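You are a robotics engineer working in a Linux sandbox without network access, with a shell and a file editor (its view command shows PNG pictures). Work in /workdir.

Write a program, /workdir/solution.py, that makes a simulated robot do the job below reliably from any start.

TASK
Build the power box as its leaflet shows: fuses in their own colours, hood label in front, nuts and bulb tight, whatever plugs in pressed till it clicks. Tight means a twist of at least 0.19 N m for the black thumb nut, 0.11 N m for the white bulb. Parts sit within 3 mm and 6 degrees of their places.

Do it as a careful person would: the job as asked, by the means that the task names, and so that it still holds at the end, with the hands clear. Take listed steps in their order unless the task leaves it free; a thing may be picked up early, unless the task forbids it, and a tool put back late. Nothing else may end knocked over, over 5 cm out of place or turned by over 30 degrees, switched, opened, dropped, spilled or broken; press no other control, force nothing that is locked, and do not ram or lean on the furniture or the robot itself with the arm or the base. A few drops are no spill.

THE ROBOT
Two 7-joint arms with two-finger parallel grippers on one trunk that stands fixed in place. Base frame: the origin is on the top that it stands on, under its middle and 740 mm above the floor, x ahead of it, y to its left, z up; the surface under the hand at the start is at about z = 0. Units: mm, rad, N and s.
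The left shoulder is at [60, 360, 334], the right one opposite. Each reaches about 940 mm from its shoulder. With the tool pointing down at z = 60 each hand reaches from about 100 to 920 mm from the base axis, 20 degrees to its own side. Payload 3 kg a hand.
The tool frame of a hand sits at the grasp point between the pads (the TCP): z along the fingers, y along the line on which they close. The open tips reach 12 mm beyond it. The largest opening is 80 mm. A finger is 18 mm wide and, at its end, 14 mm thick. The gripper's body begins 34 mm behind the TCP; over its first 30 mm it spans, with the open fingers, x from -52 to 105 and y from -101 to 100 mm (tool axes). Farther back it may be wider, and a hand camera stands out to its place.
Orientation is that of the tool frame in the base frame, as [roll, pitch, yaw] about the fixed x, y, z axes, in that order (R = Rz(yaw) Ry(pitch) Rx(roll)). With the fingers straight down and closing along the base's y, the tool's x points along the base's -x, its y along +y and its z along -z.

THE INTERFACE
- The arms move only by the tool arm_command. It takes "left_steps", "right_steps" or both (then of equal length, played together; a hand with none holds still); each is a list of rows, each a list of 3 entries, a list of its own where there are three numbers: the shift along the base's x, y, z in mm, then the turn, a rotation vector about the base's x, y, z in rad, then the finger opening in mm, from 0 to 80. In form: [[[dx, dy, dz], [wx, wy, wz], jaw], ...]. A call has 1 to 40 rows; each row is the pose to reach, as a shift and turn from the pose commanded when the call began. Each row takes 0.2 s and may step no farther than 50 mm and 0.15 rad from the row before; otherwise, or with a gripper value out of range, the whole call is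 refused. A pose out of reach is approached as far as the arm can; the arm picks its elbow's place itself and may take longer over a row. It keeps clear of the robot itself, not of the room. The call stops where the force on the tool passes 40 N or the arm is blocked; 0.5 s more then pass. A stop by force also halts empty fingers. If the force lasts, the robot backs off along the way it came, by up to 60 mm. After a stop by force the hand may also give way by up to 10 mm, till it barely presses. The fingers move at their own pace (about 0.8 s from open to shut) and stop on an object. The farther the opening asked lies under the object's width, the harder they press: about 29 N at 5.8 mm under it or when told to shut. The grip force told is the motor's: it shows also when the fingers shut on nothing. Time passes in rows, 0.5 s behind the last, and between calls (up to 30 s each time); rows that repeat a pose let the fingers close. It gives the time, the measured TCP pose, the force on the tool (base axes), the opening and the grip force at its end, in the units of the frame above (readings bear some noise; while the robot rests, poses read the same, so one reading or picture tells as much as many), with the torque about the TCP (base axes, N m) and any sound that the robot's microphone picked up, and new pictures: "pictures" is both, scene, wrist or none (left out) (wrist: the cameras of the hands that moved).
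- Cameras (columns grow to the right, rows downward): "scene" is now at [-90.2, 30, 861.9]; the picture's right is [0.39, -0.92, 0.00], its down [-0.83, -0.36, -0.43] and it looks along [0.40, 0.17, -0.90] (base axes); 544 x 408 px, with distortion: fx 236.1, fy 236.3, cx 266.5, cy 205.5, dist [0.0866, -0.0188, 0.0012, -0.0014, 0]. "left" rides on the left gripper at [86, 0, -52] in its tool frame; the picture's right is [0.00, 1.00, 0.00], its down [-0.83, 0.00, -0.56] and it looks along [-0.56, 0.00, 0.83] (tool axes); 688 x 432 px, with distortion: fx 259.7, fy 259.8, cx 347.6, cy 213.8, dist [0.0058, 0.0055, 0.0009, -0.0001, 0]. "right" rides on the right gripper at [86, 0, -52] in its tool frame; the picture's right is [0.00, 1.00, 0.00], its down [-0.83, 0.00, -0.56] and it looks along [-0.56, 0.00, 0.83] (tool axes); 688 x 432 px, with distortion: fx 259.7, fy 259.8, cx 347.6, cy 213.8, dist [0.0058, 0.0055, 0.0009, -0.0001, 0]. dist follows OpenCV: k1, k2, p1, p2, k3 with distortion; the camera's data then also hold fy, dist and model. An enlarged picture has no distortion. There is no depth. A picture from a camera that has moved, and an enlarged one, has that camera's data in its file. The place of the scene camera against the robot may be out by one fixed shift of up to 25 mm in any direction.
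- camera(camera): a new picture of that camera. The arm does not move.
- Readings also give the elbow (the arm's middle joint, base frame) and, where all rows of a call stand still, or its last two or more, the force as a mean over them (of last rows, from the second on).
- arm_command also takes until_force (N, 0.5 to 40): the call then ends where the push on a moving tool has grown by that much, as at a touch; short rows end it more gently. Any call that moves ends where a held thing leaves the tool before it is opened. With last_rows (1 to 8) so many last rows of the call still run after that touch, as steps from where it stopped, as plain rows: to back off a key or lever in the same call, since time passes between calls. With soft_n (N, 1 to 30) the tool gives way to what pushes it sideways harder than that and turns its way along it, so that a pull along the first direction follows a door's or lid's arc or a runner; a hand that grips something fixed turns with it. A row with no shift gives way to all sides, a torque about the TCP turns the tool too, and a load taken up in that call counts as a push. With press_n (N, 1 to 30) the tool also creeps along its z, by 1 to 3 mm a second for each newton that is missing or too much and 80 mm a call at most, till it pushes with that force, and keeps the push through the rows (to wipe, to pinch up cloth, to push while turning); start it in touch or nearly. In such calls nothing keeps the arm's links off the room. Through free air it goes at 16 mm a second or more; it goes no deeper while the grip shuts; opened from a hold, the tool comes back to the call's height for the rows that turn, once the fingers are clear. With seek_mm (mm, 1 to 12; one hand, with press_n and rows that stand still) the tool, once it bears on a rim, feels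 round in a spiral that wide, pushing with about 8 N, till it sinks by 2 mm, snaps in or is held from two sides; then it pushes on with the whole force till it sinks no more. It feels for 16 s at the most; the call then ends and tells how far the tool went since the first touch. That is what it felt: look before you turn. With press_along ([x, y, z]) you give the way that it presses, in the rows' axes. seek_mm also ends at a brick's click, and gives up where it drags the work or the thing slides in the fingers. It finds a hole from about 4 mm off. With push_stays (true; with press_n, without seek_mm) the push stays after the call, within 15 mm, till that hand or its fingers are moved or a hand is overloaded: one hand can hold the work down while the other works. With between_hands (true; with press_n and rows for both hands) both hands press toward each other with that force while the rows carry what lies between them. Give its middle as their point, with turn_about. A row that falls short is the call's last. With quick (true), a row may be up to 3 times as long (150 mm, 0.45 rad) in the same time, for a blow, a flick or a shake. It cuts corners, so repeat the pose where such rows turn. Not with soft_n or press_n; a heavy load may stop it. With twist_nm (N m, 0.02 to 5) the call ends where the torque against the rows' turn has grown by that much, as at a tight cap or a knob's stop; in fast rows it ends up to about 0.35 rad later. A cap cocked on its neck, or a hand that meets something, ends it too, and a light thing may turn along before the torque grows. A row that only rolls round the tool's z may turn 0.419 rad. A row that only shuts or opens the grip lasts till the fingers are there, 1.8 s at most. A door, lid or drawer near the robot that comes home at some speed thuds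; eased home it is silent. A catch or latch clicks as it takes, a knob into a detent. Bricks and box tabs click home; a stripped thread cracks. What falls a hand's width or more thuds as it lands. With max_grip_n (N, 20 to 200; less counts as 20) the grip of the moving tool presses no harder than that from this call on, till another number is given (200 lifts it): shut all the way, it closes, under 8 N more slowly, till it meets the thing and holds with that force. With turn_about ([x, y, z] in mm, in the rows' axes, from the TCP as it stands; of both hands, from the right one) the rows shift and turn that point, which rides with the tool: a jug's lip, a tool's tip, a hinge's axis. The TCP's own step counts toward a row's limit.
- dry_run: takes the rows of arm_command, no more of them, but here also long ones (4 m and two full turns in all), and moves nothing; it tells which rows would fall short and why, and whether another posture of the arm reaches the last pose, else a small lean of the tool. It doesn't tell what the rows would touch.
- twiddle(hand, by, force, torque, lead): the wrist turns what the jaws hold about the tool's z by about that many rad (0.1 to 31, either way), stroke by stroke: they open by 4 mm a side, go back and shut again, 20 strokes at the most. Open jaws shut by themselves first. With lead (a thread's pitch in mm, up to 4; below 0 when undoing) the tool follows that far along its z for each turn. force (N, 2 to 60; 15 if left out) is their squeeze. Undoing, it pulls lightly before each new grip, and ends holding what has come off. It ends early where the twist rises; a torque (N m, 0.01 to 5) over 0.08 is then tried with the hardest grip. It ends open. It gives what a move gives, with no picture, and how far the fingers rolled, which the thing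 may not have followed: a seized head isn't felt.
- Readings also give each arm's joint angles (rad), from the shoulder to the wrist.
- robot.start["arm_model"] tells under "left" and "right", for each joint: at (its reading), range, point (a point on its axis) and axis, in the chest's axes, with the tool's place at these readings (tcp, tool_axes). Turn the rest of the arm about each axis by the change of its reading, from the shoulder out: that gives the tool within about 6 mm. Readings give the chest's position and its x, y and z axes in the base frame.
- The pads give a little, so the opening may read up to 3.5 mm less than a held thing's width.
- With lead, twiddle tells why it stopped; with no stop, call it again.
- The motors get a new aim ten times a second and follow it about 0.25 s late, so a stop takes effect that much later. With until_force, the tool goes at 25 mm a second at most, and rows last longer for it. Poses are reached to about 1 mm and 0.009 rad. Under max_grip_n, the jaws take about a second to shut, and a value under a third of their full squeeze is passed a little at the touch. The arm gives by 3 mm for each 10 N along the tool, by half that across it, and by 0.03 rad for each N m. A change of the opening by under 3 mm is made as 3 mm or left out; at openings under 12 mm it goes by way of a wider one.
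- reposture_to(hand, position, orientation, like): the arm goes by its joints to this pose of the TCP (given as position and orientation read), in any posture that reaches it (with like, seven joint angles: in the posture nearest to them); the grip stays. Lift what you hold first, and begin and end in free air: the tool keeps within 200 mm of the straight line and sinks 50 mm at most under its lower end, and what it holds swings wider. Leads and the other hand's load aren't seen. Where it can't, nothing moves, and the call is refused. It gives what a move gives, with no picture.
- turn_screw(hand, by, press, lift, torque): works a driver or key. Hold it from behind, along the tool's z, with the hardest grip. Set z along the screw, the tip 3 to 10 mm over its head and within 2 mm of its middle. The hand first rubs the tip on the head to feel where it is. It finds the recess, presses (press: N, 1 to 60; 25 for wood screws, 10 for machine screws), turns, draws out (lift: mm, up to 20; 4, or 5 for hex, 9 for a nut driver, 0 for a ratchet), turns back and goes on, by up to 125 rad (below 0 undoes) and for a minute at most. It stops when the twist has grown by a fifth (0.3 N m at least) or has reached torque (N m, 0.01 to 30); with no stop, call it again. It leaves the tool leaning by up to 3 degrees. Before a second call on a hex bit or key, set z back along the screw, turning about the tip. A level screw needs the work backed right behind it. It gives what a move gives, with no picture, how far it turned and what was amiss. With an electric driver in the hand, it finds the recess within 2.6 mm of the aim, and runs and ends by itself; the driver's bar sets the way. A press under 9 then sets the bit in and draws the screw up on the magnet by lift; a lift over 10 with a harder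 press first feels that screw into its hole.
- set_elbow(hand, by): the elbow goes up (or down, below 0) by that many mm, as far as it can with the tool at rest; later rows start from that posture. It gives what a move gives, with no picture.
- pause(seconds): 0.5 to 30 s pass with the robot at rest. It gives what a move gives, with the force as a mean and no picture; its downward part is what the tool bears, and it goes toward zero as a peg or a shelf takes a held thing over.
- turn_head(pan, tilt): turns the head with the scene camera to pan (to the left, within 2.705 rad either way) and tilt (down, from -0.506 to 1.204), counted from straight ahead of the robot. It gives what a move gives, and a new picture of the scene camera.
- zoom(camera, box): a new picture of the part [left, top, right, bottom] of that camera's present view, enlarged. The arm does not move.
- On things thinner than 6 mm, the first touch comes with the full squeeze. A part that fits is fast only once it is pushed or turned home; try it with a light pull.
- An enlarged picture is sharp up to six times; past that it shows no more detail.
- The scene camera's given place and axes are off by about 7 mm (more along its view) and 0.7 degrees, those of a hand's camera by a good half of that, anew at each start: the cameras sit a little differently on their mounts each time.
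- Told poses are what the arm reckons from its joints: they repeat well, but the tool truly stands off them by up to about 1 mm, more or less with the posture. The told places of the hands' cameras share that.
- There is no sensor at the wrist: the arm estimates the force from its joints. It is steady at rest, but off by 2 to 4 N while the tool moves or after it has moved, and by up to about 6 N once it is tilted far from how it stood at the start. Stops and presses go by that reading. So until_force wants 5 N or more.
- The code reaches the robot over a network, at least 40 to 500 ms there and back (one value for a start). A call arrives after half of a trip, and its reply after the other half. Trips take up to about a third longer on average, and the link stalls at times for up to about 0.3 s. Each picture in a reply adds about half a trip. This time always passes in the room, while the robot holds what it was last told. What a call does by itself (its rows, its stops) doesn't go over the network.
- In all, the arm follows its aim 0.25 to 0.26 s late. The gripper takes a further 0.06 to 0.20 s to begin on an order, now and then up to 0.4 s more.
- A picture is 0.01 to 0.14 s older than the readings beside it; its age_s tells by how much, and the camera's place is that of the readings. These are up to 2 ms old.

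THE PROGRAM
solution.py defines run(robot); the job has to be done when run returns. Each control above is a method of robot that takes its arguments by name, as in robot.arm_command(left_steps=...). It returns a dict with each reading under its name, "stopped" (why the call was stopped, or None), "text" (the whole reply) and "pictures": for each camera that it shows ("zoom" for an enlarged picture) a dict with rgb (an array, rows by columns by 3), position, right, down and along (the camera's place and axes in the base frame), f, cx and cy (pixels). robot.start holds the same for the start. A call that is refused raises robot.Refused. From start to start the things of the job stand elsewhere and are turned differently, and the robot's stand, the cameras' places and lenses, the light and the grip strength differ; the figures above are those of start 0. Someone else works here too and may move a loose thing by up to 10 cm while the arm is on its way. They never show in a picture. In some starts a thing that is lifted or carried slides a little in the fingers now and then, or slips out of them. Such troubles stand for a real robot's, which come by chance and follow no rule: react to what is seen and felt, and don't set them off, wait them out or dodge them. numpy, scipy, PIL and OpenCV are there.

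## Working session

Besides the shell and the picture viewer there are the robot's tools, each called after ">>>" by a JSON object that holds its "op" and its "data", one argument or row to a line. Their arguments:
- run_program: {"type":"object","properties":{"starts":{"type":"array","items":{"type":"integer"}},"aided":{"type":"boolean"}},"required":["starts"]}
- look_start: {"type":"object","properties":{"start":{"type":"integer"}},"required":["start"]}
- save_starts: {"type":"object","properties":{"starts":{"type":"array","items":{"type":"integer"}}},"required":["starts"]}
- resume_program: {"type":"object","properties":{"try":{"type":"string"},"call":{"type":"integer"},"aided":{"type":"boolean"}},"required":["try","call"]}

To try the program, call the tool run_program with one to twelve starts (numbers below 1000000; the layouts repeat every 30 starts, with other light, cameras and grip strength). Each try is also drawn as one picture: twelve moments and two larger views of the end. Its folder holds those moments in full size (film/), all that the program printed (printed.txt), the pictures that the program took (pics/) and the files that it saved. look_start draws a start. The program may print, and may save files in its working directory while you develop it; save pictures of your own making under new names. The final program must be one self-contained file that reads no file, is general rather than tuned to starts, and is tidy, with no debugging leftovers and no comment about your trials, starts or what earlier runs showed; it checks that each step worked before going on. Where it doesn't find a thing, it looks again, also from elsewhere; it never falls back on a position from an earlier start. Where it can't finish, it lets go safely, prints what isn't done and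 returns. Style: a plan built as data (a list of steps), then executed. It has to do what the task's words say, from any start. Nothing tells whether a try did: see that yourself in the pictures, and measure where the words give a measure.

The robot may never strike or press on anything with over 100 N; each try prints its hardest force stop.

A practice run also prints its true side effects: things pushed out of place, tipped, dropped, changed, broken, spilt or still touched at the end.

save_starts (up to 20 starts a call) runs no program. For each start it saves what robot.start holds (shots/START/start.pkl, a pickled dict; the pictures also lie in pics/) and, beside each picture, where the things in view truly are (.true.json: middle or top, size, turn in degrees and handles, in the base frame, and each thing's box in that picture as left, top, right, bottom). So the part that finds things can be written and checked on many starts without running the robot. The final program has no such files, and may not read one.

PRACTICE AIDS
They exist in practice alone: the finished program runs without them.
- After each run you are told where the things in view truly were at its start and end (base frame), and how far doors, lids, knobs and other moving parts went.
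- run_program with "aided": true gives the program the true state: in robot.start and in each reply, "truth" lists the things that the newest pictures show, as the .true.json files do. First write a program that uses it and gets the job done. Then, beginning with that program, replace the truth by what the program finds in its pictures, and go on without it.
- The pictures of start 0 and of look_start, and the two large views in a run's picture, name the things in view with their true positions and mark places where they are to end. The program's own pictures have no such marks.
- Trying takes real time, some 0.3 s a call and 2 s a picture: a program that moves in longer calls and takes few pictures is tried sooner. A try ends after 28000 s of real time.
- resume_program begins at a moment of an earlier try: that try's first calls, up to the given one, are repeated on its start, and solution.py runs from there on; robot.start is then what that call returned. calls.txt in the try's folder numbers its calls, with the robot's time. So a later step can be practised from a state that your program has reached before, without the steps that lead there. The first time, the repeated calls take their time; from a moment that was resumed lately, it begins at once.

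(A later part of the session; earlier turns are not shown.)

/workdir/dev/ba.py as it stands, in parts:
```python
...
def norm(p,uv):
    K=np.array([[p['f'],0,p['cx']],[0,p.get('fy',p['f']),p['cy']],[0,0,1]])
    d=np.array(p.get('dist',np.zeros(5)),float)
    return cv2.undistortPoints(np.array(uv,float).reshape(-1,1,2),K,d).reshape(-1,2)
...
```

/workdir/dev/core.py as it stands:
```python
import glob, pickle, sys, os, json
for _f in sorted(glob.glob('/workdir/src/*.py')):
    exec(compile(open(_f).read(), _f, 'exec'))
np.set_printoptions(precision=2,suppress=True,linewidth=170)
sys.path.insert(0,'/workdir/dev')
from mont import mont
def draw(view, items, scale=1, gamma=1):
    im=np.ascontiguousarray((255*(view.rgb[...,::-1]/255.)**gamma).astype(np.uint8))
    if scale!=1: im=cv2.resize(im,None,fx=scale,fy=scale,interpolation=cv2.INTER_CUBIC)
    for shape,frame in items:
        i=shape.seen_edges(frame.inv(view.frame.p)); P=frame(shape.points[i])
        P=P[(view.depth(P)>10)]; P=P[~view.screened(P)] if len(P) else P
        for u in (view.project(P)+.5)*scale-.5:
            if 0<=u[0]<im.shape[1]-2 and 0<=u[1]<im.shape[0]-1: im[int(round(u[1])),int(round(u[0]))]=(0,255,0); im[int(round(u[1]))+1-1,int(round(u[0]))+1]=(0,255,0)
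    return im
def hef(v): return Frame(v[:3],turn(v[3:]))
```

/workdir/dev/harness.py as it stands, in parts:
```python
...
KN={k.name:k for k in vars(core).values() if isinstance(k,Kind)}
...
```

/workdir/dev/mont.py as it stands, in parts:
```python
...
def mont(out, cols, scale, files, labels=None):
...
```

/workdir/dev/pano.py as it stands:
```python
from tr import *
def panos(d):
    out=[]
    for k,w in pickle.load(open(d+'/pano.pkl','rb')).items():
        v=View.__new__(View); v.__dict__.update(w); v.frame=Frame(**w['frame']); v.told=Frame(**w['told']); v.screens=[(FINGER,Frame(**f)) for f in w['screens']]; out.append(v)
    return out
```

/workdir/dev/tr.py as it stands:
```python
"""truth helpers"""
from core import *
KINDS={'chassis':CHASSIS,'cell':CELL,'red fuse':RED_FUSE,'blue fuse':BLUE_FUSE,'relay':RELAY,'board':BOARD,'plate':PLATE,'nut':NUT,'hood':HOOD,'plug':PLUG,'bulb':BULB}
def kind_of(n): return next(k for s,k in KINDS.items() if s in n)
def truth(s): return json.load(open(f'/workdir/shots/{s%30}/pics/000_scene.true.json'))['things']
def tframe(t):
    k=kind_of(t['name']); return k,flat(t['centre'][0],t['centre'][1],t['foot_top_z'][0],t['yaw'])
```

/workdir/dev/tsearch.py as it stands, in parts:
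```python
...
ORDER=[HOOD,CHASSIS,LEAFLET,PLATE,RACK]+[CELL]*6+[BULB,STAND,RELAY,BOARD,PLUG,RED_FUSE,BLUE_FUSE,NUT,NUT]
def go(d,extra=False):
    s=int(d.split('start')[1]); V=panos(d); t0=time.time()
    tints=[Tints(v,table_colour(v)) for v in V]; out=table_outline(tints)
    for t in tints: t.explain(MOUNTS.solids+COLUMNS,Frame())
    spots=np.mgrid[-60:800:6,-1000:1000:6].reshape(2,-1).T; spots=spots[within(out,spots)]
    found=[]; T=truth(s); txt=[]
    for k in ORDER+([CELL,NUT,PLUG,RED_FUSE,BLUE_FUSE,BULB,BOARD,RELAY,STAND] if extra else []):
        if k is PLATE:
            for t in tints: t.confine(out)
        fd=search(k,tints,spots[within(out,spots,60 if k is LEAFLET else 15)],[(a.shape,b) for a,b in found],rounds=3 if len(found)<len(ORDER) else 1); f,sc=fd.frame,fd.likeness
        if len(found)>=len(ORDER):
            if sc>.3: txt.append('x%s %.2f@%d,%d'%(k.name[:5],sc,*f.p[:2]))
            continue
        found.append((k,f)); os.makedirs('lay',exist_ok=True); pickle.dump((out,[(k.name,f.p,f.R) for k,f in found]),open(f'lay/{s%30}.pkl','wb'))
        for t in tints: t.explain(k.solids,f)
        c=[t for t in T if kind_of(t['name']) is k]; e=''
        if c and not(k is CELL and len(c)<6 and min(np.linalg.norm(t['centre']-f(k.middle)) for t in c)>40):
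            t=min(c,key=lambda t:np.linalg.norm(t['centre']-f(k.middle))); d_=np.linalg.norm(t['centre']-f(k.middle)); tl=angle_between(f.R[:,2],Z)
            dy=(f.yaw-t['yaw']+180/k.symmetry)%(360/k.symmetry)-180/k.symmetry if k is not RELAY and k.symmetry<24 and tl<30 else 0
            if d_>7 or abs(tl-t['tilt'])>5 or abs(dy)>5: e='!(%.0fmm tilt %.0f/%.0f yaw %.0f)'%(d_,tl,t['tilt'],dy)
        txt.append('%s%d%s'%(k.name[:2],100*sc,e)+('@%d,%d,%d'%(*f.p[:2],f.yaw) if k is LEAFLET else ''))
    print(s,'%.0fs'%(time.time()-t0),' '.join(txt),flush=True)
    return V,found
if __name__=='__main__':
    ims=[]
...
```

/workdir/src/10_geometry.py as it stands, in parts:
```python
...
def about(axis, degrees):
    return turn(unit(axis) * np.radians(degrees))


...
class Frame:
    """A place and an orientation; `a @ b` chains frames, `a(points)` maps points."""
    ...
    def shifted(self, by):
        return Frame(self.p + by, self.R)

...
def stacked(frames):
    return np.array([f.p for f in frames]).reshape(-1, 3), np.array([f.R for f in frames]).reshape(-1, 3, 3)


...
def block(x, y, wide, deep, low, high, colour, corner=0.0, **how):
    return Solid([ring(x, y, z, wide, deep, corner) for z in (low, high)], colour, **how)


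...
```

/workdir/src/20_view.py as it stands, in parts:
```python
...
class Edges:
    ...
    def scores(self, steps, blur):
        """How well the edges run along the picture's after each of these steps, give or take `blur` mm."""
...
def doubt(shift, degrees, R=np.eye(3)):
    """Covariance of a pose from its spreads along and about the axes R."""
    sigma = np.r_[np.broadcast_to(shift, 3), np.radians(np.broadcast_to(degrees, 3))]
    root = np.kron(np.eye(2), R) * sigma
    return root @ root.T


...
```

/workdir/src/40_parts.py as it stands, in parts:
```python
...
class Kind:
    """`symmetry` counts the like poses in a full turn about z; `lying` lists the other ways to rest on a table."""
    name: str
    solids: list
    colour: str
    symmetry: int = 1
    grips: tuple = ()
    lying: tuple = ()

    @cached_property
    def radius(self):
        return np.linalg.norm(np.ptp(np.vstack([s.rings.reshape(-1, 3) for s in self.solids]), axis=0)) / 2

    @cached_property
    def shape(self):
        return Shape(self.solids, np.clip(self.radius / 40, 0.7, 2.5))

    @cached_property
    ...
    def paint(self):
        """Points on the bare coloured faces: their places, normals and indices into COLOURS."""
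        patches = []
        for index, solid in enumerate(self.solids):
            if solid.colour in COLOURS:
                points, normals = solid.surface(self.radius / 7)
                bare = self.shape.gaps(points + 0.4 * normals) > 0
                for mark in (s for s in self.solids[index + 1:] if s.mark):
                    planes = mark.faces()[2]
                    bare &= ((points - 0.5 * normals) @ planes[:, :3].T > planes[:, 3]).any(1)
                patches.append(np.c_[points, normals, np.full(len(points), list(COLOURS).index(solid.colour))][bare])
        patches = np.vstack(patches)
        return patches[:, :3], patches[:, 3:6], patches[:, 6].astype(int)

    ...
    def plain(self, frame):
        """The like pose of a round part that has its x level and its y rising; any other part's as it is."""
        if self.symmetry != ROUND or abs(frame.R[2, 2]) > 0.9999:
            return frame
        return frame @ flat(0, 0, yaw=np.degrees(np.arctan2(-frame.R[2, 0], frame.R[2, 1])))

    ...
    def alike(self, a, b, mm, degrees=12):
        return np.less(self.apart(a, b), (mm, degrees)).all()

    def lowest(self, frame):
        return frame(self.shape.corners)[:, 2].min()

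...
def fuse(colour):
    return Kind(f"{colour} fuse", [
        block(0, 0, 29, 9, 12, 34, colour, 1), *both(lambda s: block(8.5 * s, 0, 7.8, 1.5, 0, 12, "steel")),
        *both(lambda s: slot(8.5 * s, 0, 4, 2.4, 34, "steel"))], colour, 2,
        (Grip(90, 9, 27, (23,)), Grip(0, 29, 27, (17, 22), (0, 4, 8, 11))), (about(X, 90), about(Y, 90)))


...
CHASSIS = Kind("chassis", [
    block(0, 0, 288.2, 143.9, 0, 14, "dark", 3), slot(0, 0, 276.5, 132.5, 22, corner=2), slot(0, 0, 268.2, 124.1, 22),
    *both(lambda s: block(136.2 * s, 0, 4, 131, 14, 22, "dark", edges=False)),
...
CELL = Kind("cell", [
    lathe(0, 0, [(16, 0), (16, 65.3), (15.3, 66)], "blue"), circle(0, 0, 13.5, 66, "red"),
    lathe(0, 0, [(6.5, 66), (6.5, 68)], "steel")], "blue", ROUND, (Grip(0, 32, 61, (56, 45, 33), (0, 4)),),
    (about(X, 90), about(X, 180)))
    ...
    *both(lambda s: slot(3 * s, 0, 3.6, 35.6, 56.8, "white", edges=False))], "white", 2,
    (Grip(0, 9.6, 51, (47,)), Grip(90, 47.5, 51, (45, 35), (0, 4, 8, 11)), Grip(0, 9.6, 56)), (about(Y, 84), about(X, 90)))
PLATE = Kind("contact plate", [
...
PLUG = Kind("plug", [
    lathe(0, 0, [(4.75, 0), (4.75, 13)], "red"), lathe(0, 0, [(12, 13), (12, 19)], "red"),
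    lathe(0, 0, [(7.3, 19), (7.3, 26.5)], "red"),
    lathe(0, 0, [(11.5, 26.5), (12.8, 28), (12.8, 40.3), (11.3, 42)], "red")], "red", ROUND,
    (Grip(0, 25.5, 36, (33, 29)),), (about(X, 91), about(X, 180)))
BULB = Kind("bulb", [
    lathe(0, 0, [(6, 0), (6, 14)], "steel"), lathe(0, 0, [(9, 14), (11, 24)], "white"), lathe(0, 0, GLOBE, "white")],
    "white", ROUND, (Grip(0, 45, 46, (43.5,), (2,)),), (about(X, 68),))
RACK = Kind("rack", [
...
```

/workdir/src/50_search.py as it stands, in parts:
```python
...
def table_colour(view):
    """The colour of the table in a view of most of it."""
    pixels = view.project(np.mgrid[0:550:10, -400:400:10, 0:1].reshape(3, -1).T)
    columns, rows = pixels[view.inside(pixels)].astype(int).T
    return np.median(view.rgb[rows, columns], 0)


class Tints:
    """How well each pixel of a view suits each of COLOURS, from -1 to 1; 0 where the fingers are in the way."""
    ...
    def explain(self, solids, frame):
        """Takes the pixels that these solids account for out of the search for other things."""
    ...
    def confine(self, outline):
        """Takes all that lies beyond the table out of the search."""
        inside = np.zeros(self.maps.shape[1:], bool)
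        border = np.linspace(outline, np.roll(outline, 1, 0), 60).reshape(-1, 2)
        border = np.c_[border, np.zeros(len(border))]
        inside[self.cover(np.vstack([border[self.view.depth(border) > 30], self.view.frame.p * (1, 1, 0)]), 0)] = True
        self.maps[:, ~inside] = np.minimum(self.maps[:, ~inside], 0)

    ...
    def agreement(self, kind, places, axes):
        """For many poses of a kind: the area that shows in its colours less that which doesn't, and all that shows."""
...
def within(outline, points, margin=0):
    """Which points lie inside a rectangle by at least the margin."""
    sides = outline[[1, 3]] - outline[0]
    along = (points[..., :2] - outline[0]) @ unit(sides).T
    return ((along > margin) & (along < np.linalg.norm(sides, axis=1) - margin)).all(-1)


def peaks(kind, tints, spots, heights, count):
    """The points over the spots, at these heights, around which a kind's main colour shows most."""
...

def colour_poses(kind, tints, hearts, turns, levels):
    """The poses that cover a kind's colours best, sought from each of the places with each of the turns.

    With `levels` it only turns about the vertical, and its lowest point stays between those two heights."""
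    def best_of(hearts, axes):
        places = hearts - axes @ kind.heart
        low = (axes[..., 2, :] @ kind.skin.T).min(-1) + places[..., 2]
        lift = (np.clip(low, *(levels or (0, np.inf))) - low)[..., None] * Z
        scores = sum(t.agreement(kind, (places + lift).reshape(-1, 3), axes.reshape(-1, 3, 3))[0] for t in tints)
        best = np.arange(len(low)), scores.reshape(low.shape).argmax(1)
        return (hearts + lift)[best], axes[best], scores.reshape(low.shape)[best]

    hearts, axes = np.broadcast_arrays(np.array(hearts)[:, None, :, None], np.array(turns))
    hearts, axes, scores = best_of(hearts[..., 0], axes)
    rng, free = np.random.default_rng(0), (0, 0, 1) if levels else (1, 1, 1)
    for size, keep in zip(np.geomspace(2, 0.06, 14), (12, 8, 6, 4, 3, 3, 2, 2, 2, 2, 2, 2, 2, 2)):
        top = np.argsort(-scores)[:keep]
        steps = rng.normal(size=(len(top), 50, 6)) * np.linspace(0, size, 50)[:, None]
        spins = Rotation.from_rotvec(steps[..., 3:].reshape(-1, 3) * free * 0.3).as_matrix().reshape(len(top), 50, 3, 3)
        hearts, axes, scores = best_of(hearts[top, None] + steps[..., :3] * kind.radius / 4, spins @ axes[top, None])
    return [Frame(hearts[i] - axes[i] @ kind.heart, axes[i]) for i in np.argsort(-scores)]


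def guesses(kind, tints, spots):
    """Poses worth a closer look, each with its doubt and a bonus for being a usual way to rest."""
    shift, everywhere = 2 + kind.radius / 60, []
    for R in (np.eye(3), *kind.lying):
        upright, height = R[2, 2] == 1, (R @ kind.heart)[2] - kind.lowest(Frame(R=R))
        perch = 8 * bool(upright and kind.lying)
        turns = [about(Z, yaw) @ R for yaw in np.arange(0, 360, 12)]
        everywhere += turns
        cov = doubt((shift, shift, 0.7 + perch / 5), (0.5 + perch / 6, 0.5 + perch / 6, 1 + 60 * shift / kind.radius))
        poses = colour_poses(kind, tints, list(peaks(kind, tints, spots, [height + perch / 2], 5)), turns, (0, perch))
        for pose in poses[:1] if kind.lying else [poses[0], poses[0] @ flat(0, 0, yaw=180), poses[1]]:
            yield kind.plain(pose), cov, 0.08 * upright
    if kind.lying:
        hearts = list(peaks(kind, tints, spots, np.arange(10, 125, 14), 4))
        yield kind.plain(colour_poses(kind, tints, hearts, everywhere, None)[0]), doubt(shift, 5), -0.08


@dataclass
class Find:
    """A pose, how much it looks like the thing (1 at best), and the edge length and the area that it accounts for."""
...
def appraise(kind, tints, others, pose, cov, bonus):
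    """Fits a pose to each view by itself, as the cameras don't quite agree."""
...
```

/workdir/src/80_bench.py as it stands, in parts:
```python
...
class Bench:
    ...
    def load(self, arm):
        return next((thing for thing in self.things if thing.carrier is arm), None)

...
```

```bash
cd /workdir/dev && cat > dbg.py <<'E'
from pano import *
from harness import KN
from tsearch import ORDER
def prep(s,kind):
    V=panos(glob.glob(f'/workdir/runs/0[0-2]*_start{s}/pano.pkl')[-1][:-9]); out,F=pickle.load(open(f'lay/{s%30}.pkl','rb')); F=[(KN[k],Frame(p,R)) for k,p,R in F][:ORDER.index(kind)]
    T=[Tints(v,table_colour(v)) for v in V]
    for t in T:
        t.explain(MOUNTS.solids+COLUMNS,Frame()); t.confine(out)
        for k,f in F: t.explain(k.solids,f)
    spots=np.mgrid[-60:800:6,-1000:1000:6].reshape(2,-1).T; spots=spots[within(out,spots,15)]
    return V,T,spots,[(k.shape,f) for k,f in F]
if __name__=='__main__':
  ims=[]
  for s,kind in ((44,BOARD),(34,RELAY)):
    V,T,spots,oth=prep(s,kind); tr=next(t for t in truth(s) if kind_of(t['name']) is kind); print(tr['centre'],tr['yaw'],np.array(list(peaks(kind,T,spots,[60],6))).ravel())
    for g in guesses(kind,T,spots):
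        f=appraise(kind,T,oth,*g); print(g[0],f)
        for v in V:
            w=v.cut(np.array([tr['centre']]),40); ims.append(cv2.resize(draw(w,[(kind.shape,f.frame)],2),(190,190)))
  mont('v/a.png',8,1,ims)
E
rm -f v/a.png; python dbg.py
```

```text
[464.0, -437.0, 34.0] -90.0 [ 258 -130   60  198 -154   60  258  -16   60  276  -82   60  318 -220   60  462 -436   60]
[ 315.4 -217.9    4.9] [11.5  0.   0. ] Find(frame=[ 317.1 -214.8    3.6] [15.   1.7  0.2], likeness=np.float64(0.022457320957652238), evidence=array([ 17.05, -10.82]), bonus=np.float64(0.08))
[155.1 -82.4   1. ] [-65.5  84.    0. ] Find(frame=[155.1 -82.4   1. ] [-65.5  84.    0. ], likeness=np.float64(-0.13905350219190282), evidence=array([  0.  , -23.61]), bonus=np.float64(0.0))
[ 317.7 -203.1   23.8] [-11.4   0.   90. ] Find(frame=[ 318.4 -200.7   23.5] [-3.4  0.3 90. ], likeness=np.float64(-0.12616471354820102), evidence=array([-75.45, -13.78]), bonus=np.float64(0.0))
[241.6 -79.8  14.6] [-0.4 17.2 39.3] Find(frame=[240.7 -81.2  14.9] [-2.3  7.9 28.7], likeness=np.float64(-0.15965159044999316), evidence=array([-114.77,  -17.27]), bonus=-0.08)
[543.0, 22.0, 14.0] 47.0 [534  38  60 528 -10  60 546   2  60 522  56  60 516   8  60 510 -22  60]
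[548.5  22.4   0. ] [-123.2    0.     0. ] Find(frame=[545.5  20.7  -5.9] [-118.2    0.3   -1.3], likeness=np.float64(0.458104101533258), evidence=array([98.3 , 56.63]), bonus=np.float64(0.08))
[528.5  33.4  14. ] [55.7 -0.  90. ] Find(frame=[526.   33.5  13.7] [62.1 -0.1 89.8], likeness=np.float64(0.3964182301349091), evidence=array([131.05,  48.36]), bonus=np.float64(0.0))
[535.   -0.2  14. ] [55.7 90.   0. ] Find(frame=[537.3  -2.1  14.1] [ 44.6  89.5 -18.2], likeness=np.float64(0.35467905351735535), evidence=array([-38.7 ,  51.35]), bonus=np.float64(0.0))
[526.5  34.2  12.1] [-66.1  70.4 -31.4] Find(frame=[526.5  31.4  11.9] [-66.1  73.4 -37.6], likeness=np.float64(0.44898422740828137), evidence=array([91.51, 54.65]), bonus=-0.08)<sys>:0: UserWarning: Gimbal lock detected. Setting third angle to zero since it is not possible to uniquely determine all angles.
```

View /workdir/dev/v/a.png

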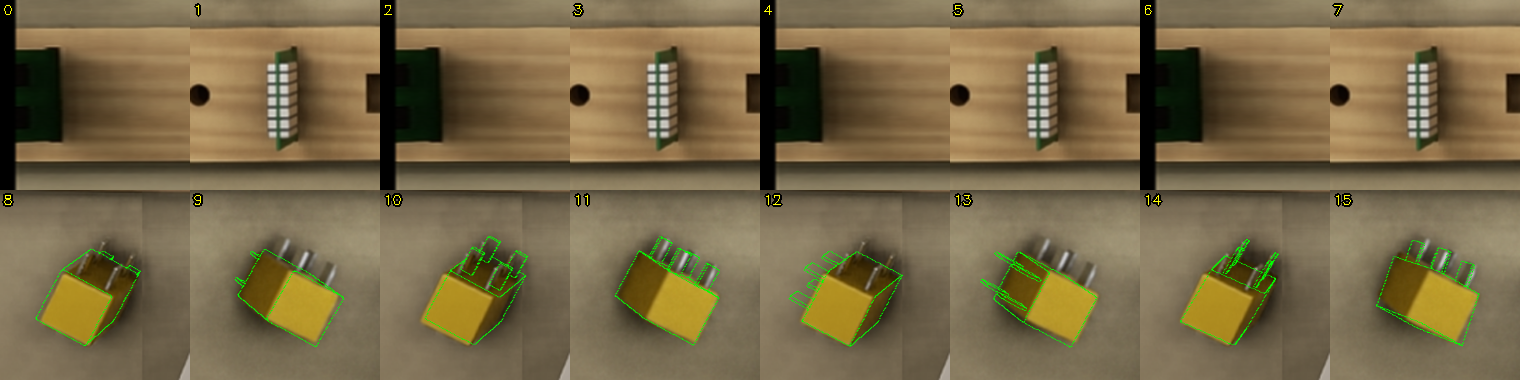

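```bash
cd /workdir && python - <<'E'
s=open('src/50_search.py').read()
a=s.index('def guesses('); b=s.index('@dataclass\nclass Find')
s=s[:a]+'''def quarter_turns(kind, tints, pose):
    """The pose, and those of its quarter turns about the vertical that the colours can't tell from it."""
    heart, kept = pose(kind.heart), []
    poses = [Frame(heart, about(Z, yaw)) @ pose.shifted(-heart) for yaw in (0, 180, 90, 270)]
    areas = sum(t.agreement(kind, *stacked(poses))[0] for t in tints)
    for turned, area in zip(poses, areas):
        if not kept or (area > 0.7 * areas[0] and not any(kind.alike(turned, other, 5) for other in kept)):
            kept.append(kind.plain(turned))
    return kept


def guesses(kind, tints, spots):
    """Poses worth a closer look, each with its doubt and a bonus for being a usual way to rest."""
    shift, everywhere = 2 + kind.radius / 60, []
    for R in (np.eye(3), *kind.lying):
        upright, height = R[2, 2] == 1, (R @ kind.heart)[2] - kind.lowest(Frame(R=R))
        perch = kind.perch * upright
        turns = [about(Z, yaw) @ R for yaw in np.arange(0, 360, 12)]
        everywhere += turns
        cov = doubt((shift, shift, 0.7 + perch / 8), (0.5 + perch / 6, 0.5 + perch / 6, 1 + 60 * shift / kind.radius))
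        pose = colour_pose(kind, tints, list(peaks(kind, tints, spots, [height + perch / 2], 5)), turns, (0, perch))
        for turned in quarter_turns(kind, tints, pose):
            yield turned, cov, 0.08 * upright
    if kind.lying:
        hearts = list(peaks(kind, tints, spots, np.arange(10, 125, 14), 4))
        yield kind.plain(colour_pose(kind, tints, hearts, everywhere, None)), doubt(shift, 5), -0.08


'''+s[b:]
s=s.replace("def colour_poses(","def colour_pose(").replace("The poses that cover a kind's colours best","The pose that covers a kind's colours best").replace("    return [Frame(hearts[i] - axes[i] @ kind.heart, axes[i]) for i in np.argsort(-scores)]","    best = scores.argmax()\n    return Frame(hearts[best] - axes[best] @ kind.heart, axes[best])")
open('src/50_search.py','w').write(s)
s=open('src/40_parts.py').read()
s=s.replace('''`lying` lists the other ways to rest on a table."""''','''`lying` lists the other ways to rest on a table;
    `perch` is how high it stands in its holder."""''').replace("    lying: tuple = ()\n","    lying: tuple = ()\n    perch: float = 0\n")
s=s.replace("(0, 4, 8, 11))), (about(X, 90), about(Y, 90)))","(0, 4, 8, 11))), (about(X, 90), about(Y, 90)), 8)").replace("(about(Y, 84), about(X, 90)))","(about(Y, 84), about(X, 90)), 5)").replace("(about(X, 91), about(X, 180)))","(about(X, 86), about(X, 180)), 6)").replace("(about(X, 68),))","(about(X, 68),), 6)")
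s=s.replace('block(0, 0, 288.2, 143.9, 0, 14, "dark", 3)','block(0, 0, 288.2, 143.9, 0, 14, "steel", 3)')
open('src/40_parts.py','w').write(s)
E
cd dev; export OMP_NUM_THREADS=1 OPENBLAS_NUM_THREADS=1; sed -i "s/abs(tl-t\['tilt'\])>5/abs(tl-t['tilt'])>7/" tsearch.py; (python tsearch.py 21 34 32 53 60 63 65 66 68 69 > o1.txt 2>&1 & python tsearch.py 31 7 44 48 59 70 71 72 73 75 > o2.txt 2>&1; wait); cat o1.txt o2.txt; grep -h -A8 '"white bulb"\|isolator' ../shots/21/pics/000_scene.true.json | tr -d ' \n' | cut -c1-300
```

```text
21 25s ho70 ch70 le75@544,36,-1 co78 ra76 ce59 ce61 ce60 ce59 ce74!(5mm tilt 178/0 yaw 0) ce54 bu71 bu79 re66 ch48 pl61!(7mm tilt 4/180 yaw 0) re75 bl52 th65 th68
34 26s ho72 ch74 le63@537,266,2 co78 ra73 ce62 ce59 ce60 ce57 ce57 ce53 bu76 bu73 re51 ch38 pl66 re61 bl57 th72 th73
32 28s ho73 ch69 le80@556,258,0 co81 ra76 ce57 ce54 ce55 ce55 ce53 ce43 bu73 bu67 re64 ch43 pl64 re70 bl60 th77 th62
53 20s ho69 ch71 le77@548,157,0 co79 ra77 ce59 ce60 ce59 ce57 ce56 ce55 bu74 bu76 re64 ch40 pl72 re48 bl57 th72 th70
60 19s ho75 ch73 le82@505,209,-1 co79 ra55 ce63 ce65 ce63 ce59 ce61 ce55 bu77 bu63 re76 ch46 pl74 re69 bl67 th73 th75
63 21s ho75 ch73 le78@485,314,0 co74 ra68 ce61 ce60 ce59 ce58 ce62 ce51 bu76 bu42 re65 ch47 pl72 re63 bl57 th72 th74
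65 21s ho70 ch73 le70@547,-186,1 co74 ra62 ce60 ce56 ce56 ce55 ce56 ce58 bu76 bu65 re60 ch20!(16mm tilt 1/3 yaw -81) pl63 re49 bl46 th74 th72
66 18s ho74 ch73 le59@528,192,-1 co81 ra68 ce61 ce60 ce62 ce59 ce56 ce56 bu76 bu35 re70 ch46 pl76 re62 bl63 th70 th68
68 17s ho67 ch74 le73@548,107,1 co80 ra69 ce61 ce62 ce65 ce60 ce62 ce62 bu78 bu47 re64 ch51 pl73 re69 bl66 th71 th72
69 19s ho76 ch71 le62@553,55,1 co72 ra70 ce60 ce60 ce59 ce57 ce51 ce56 bu75 bu47 re65 ch50 pl66 re57 bl58 th73 th71
31 19s ho73 ch74 le66@557,-106,3 co79 ra69 ce55 ce61 ce62 ce66 ce64 ce61 bu86 bu67 re71 ch44 pl59 re67 bl72 th73 th73
7 21s ho76 ch73 le71@534,-57,8 co73 ra59 ce58 ce64 ce59 ce60 ce55 ce60 bu73 bu52 re65 ch49 pl72 re61 bl75 th69 th68
44 22s ho75 ch73 le74@547,-49,0 co71 ra60 ce56 ce61 ce60 ce53 ce63 ce55 bu81 bu47 re61 ch42 pl70 re59 bl73 th74 th71
48 19s ho76 ch75 le82@491,167,-1 co78 ra73 ce67 ce65 ce64 ce66 ce66 ce56 bu71 bu74 re63 ch48 pl74 re68 bl66 th79 th73
59 22s ho77 ch72 le83@543,280,-2 co75 ra66 ce59 ce59 ce56 ce55 ce55 ce54 bu70 bu76 re70 ch46 pl72 re66 bl66 th74 th69
70 20s ho80 ch72 le72@542,100,-3 co78 ra74 ce62 ce63 ce60 ce60 ce56 ce54 bu77 bu45 re64 ch47 pl64 re62 bl62 th71 th73
71 20s ho64 ch73 le81@552,118,0 co77 ra76 ce60 ce63 ce59 ce59 ce56 ce58 bu74 bu50 re60 ch46 pl73 re62 bl60 th72 th72
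72 22s ho62 ch70 le39@523,190,9 co74 ra57 ce56 ce57 ce55 ce57 ce58 ce54 bu74 bu71 re65 ch40 pl70 re58 bl63 th69 th66
73 17s ho80 ch73 le75@516,101,0 co75 ra65 ce66 ce61 ce59 ce65 ce59 ce55 bu75 bu78 re65 ch45 pl66 re63 bl65 th73 th69
75 18s ho68 ch74 le71@528,119,2 co77 ra73 ce58 ce57 ce55 ce58 ce57 ce42 bu68 bu80 re64 ch52 pl72 re60 bl65 th71 th67
{"time_s":0.0,"things":[{"name":"powerboxchassis","centre":[218.0,111.0,51.0],"size":[290.0,146.0,101.0],"yaw":176.0,"tilt":0,"foot_top_z":[0.0,101.0],"box":[228,193,288,276]},{"name":"largebluecell","centre":[237.0,-209.0,34.0],"size":[32.0,32.0,68.0],"yaw":-71.0,"tilt":0,"foot_top_z":[0.0,68.0],"b
```

```bash
cd /workdir && sed -i 's|solid.surface(self.radius / 7)|solid.surface(min(self.radius / 7, 15))|' src/40_parts.py && cd dev && cat > t.py <<'E'
from dbg import *
ims=[]
V,T,spots,oth=prep(21,CELL); out,F=pickle.load(open('lay/21.pkl','rb'))
for k,c in [(CELL,[p for k,p,R in F if k=='cell' and R[2,2]<0][0]*(1,1,.5)),(PLUG,[p for k,p,R in F if k=='plug'][0]+20*Z)]:
    sp=spots[np.linalg.norm(spots-c[:2],axis=1)<30]
    for g in guesses(k,T,sp):
        f=appraise(k,T,oth,*g); print(f)
        for v in V:
            w=v.cut(c[None],40); ims.append(cv2.resize(draw(w,[(k.shape,f.frame)],2),(190,190)))
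mont('v/a.png',8,1,ims)
E
rm -f v/a.png; python t.py 2>&1 | sed 's/np.float64//g'
```

```text
Find(frame=[ 539.8 -363.7   -1.1] [14.  -0.2  0.6], likeness=(0.5699460164592183), evidence=array([80.96, 16.84]), bonus=(0.08))
Find(frame=[ 534.5 -346.8   15.9] [17.5 -0.  89.9], likeness=(0.6016650440995481), evidence=array([58.78, 19.46]), bonus=(0.0))
Find(frame=[ 538.2 -360.5   67.9] [-178.     0.2  178.9], likeness=(0.6706658780059065), evidence=array([85.75, 19.54]), bonus=(0.0))
Find(frame=[ 534.9 -348.6   76.8] [-106.    -2.3 -178.4], likeness=(0.6729111305940161), evidence=array([112.5 ,  18.73]), bonus=-0.08)
Find(frame=[ 405.  -454.3    5.1] [34.8  0.  -3.9], likeness=(0.6456443088884793), evidence=array([65.69, 49.35]), bonus=(0.08))
Find(frame=[ 422.1 -481.1   10.8] [-145.6    0.    86.2], likeness=(0.2146288668825151), evidence=array([-80.19,  15.49]), bonus=(0.0))
Find(frame=[ 407.6 -459.2   41.5] [ 81.9   0.5 179.4], likeness=(0.6369621215951811), evidence=array([74.13, 50.42]), bonus=(0.0))
Find(frame=[ 396.9 -437.2   93.9] [ 27.3   4.  163.2], likeness=(0.5164659933894681), evidence=array([-4.94, 50.03]), bonus=-0.08)
```

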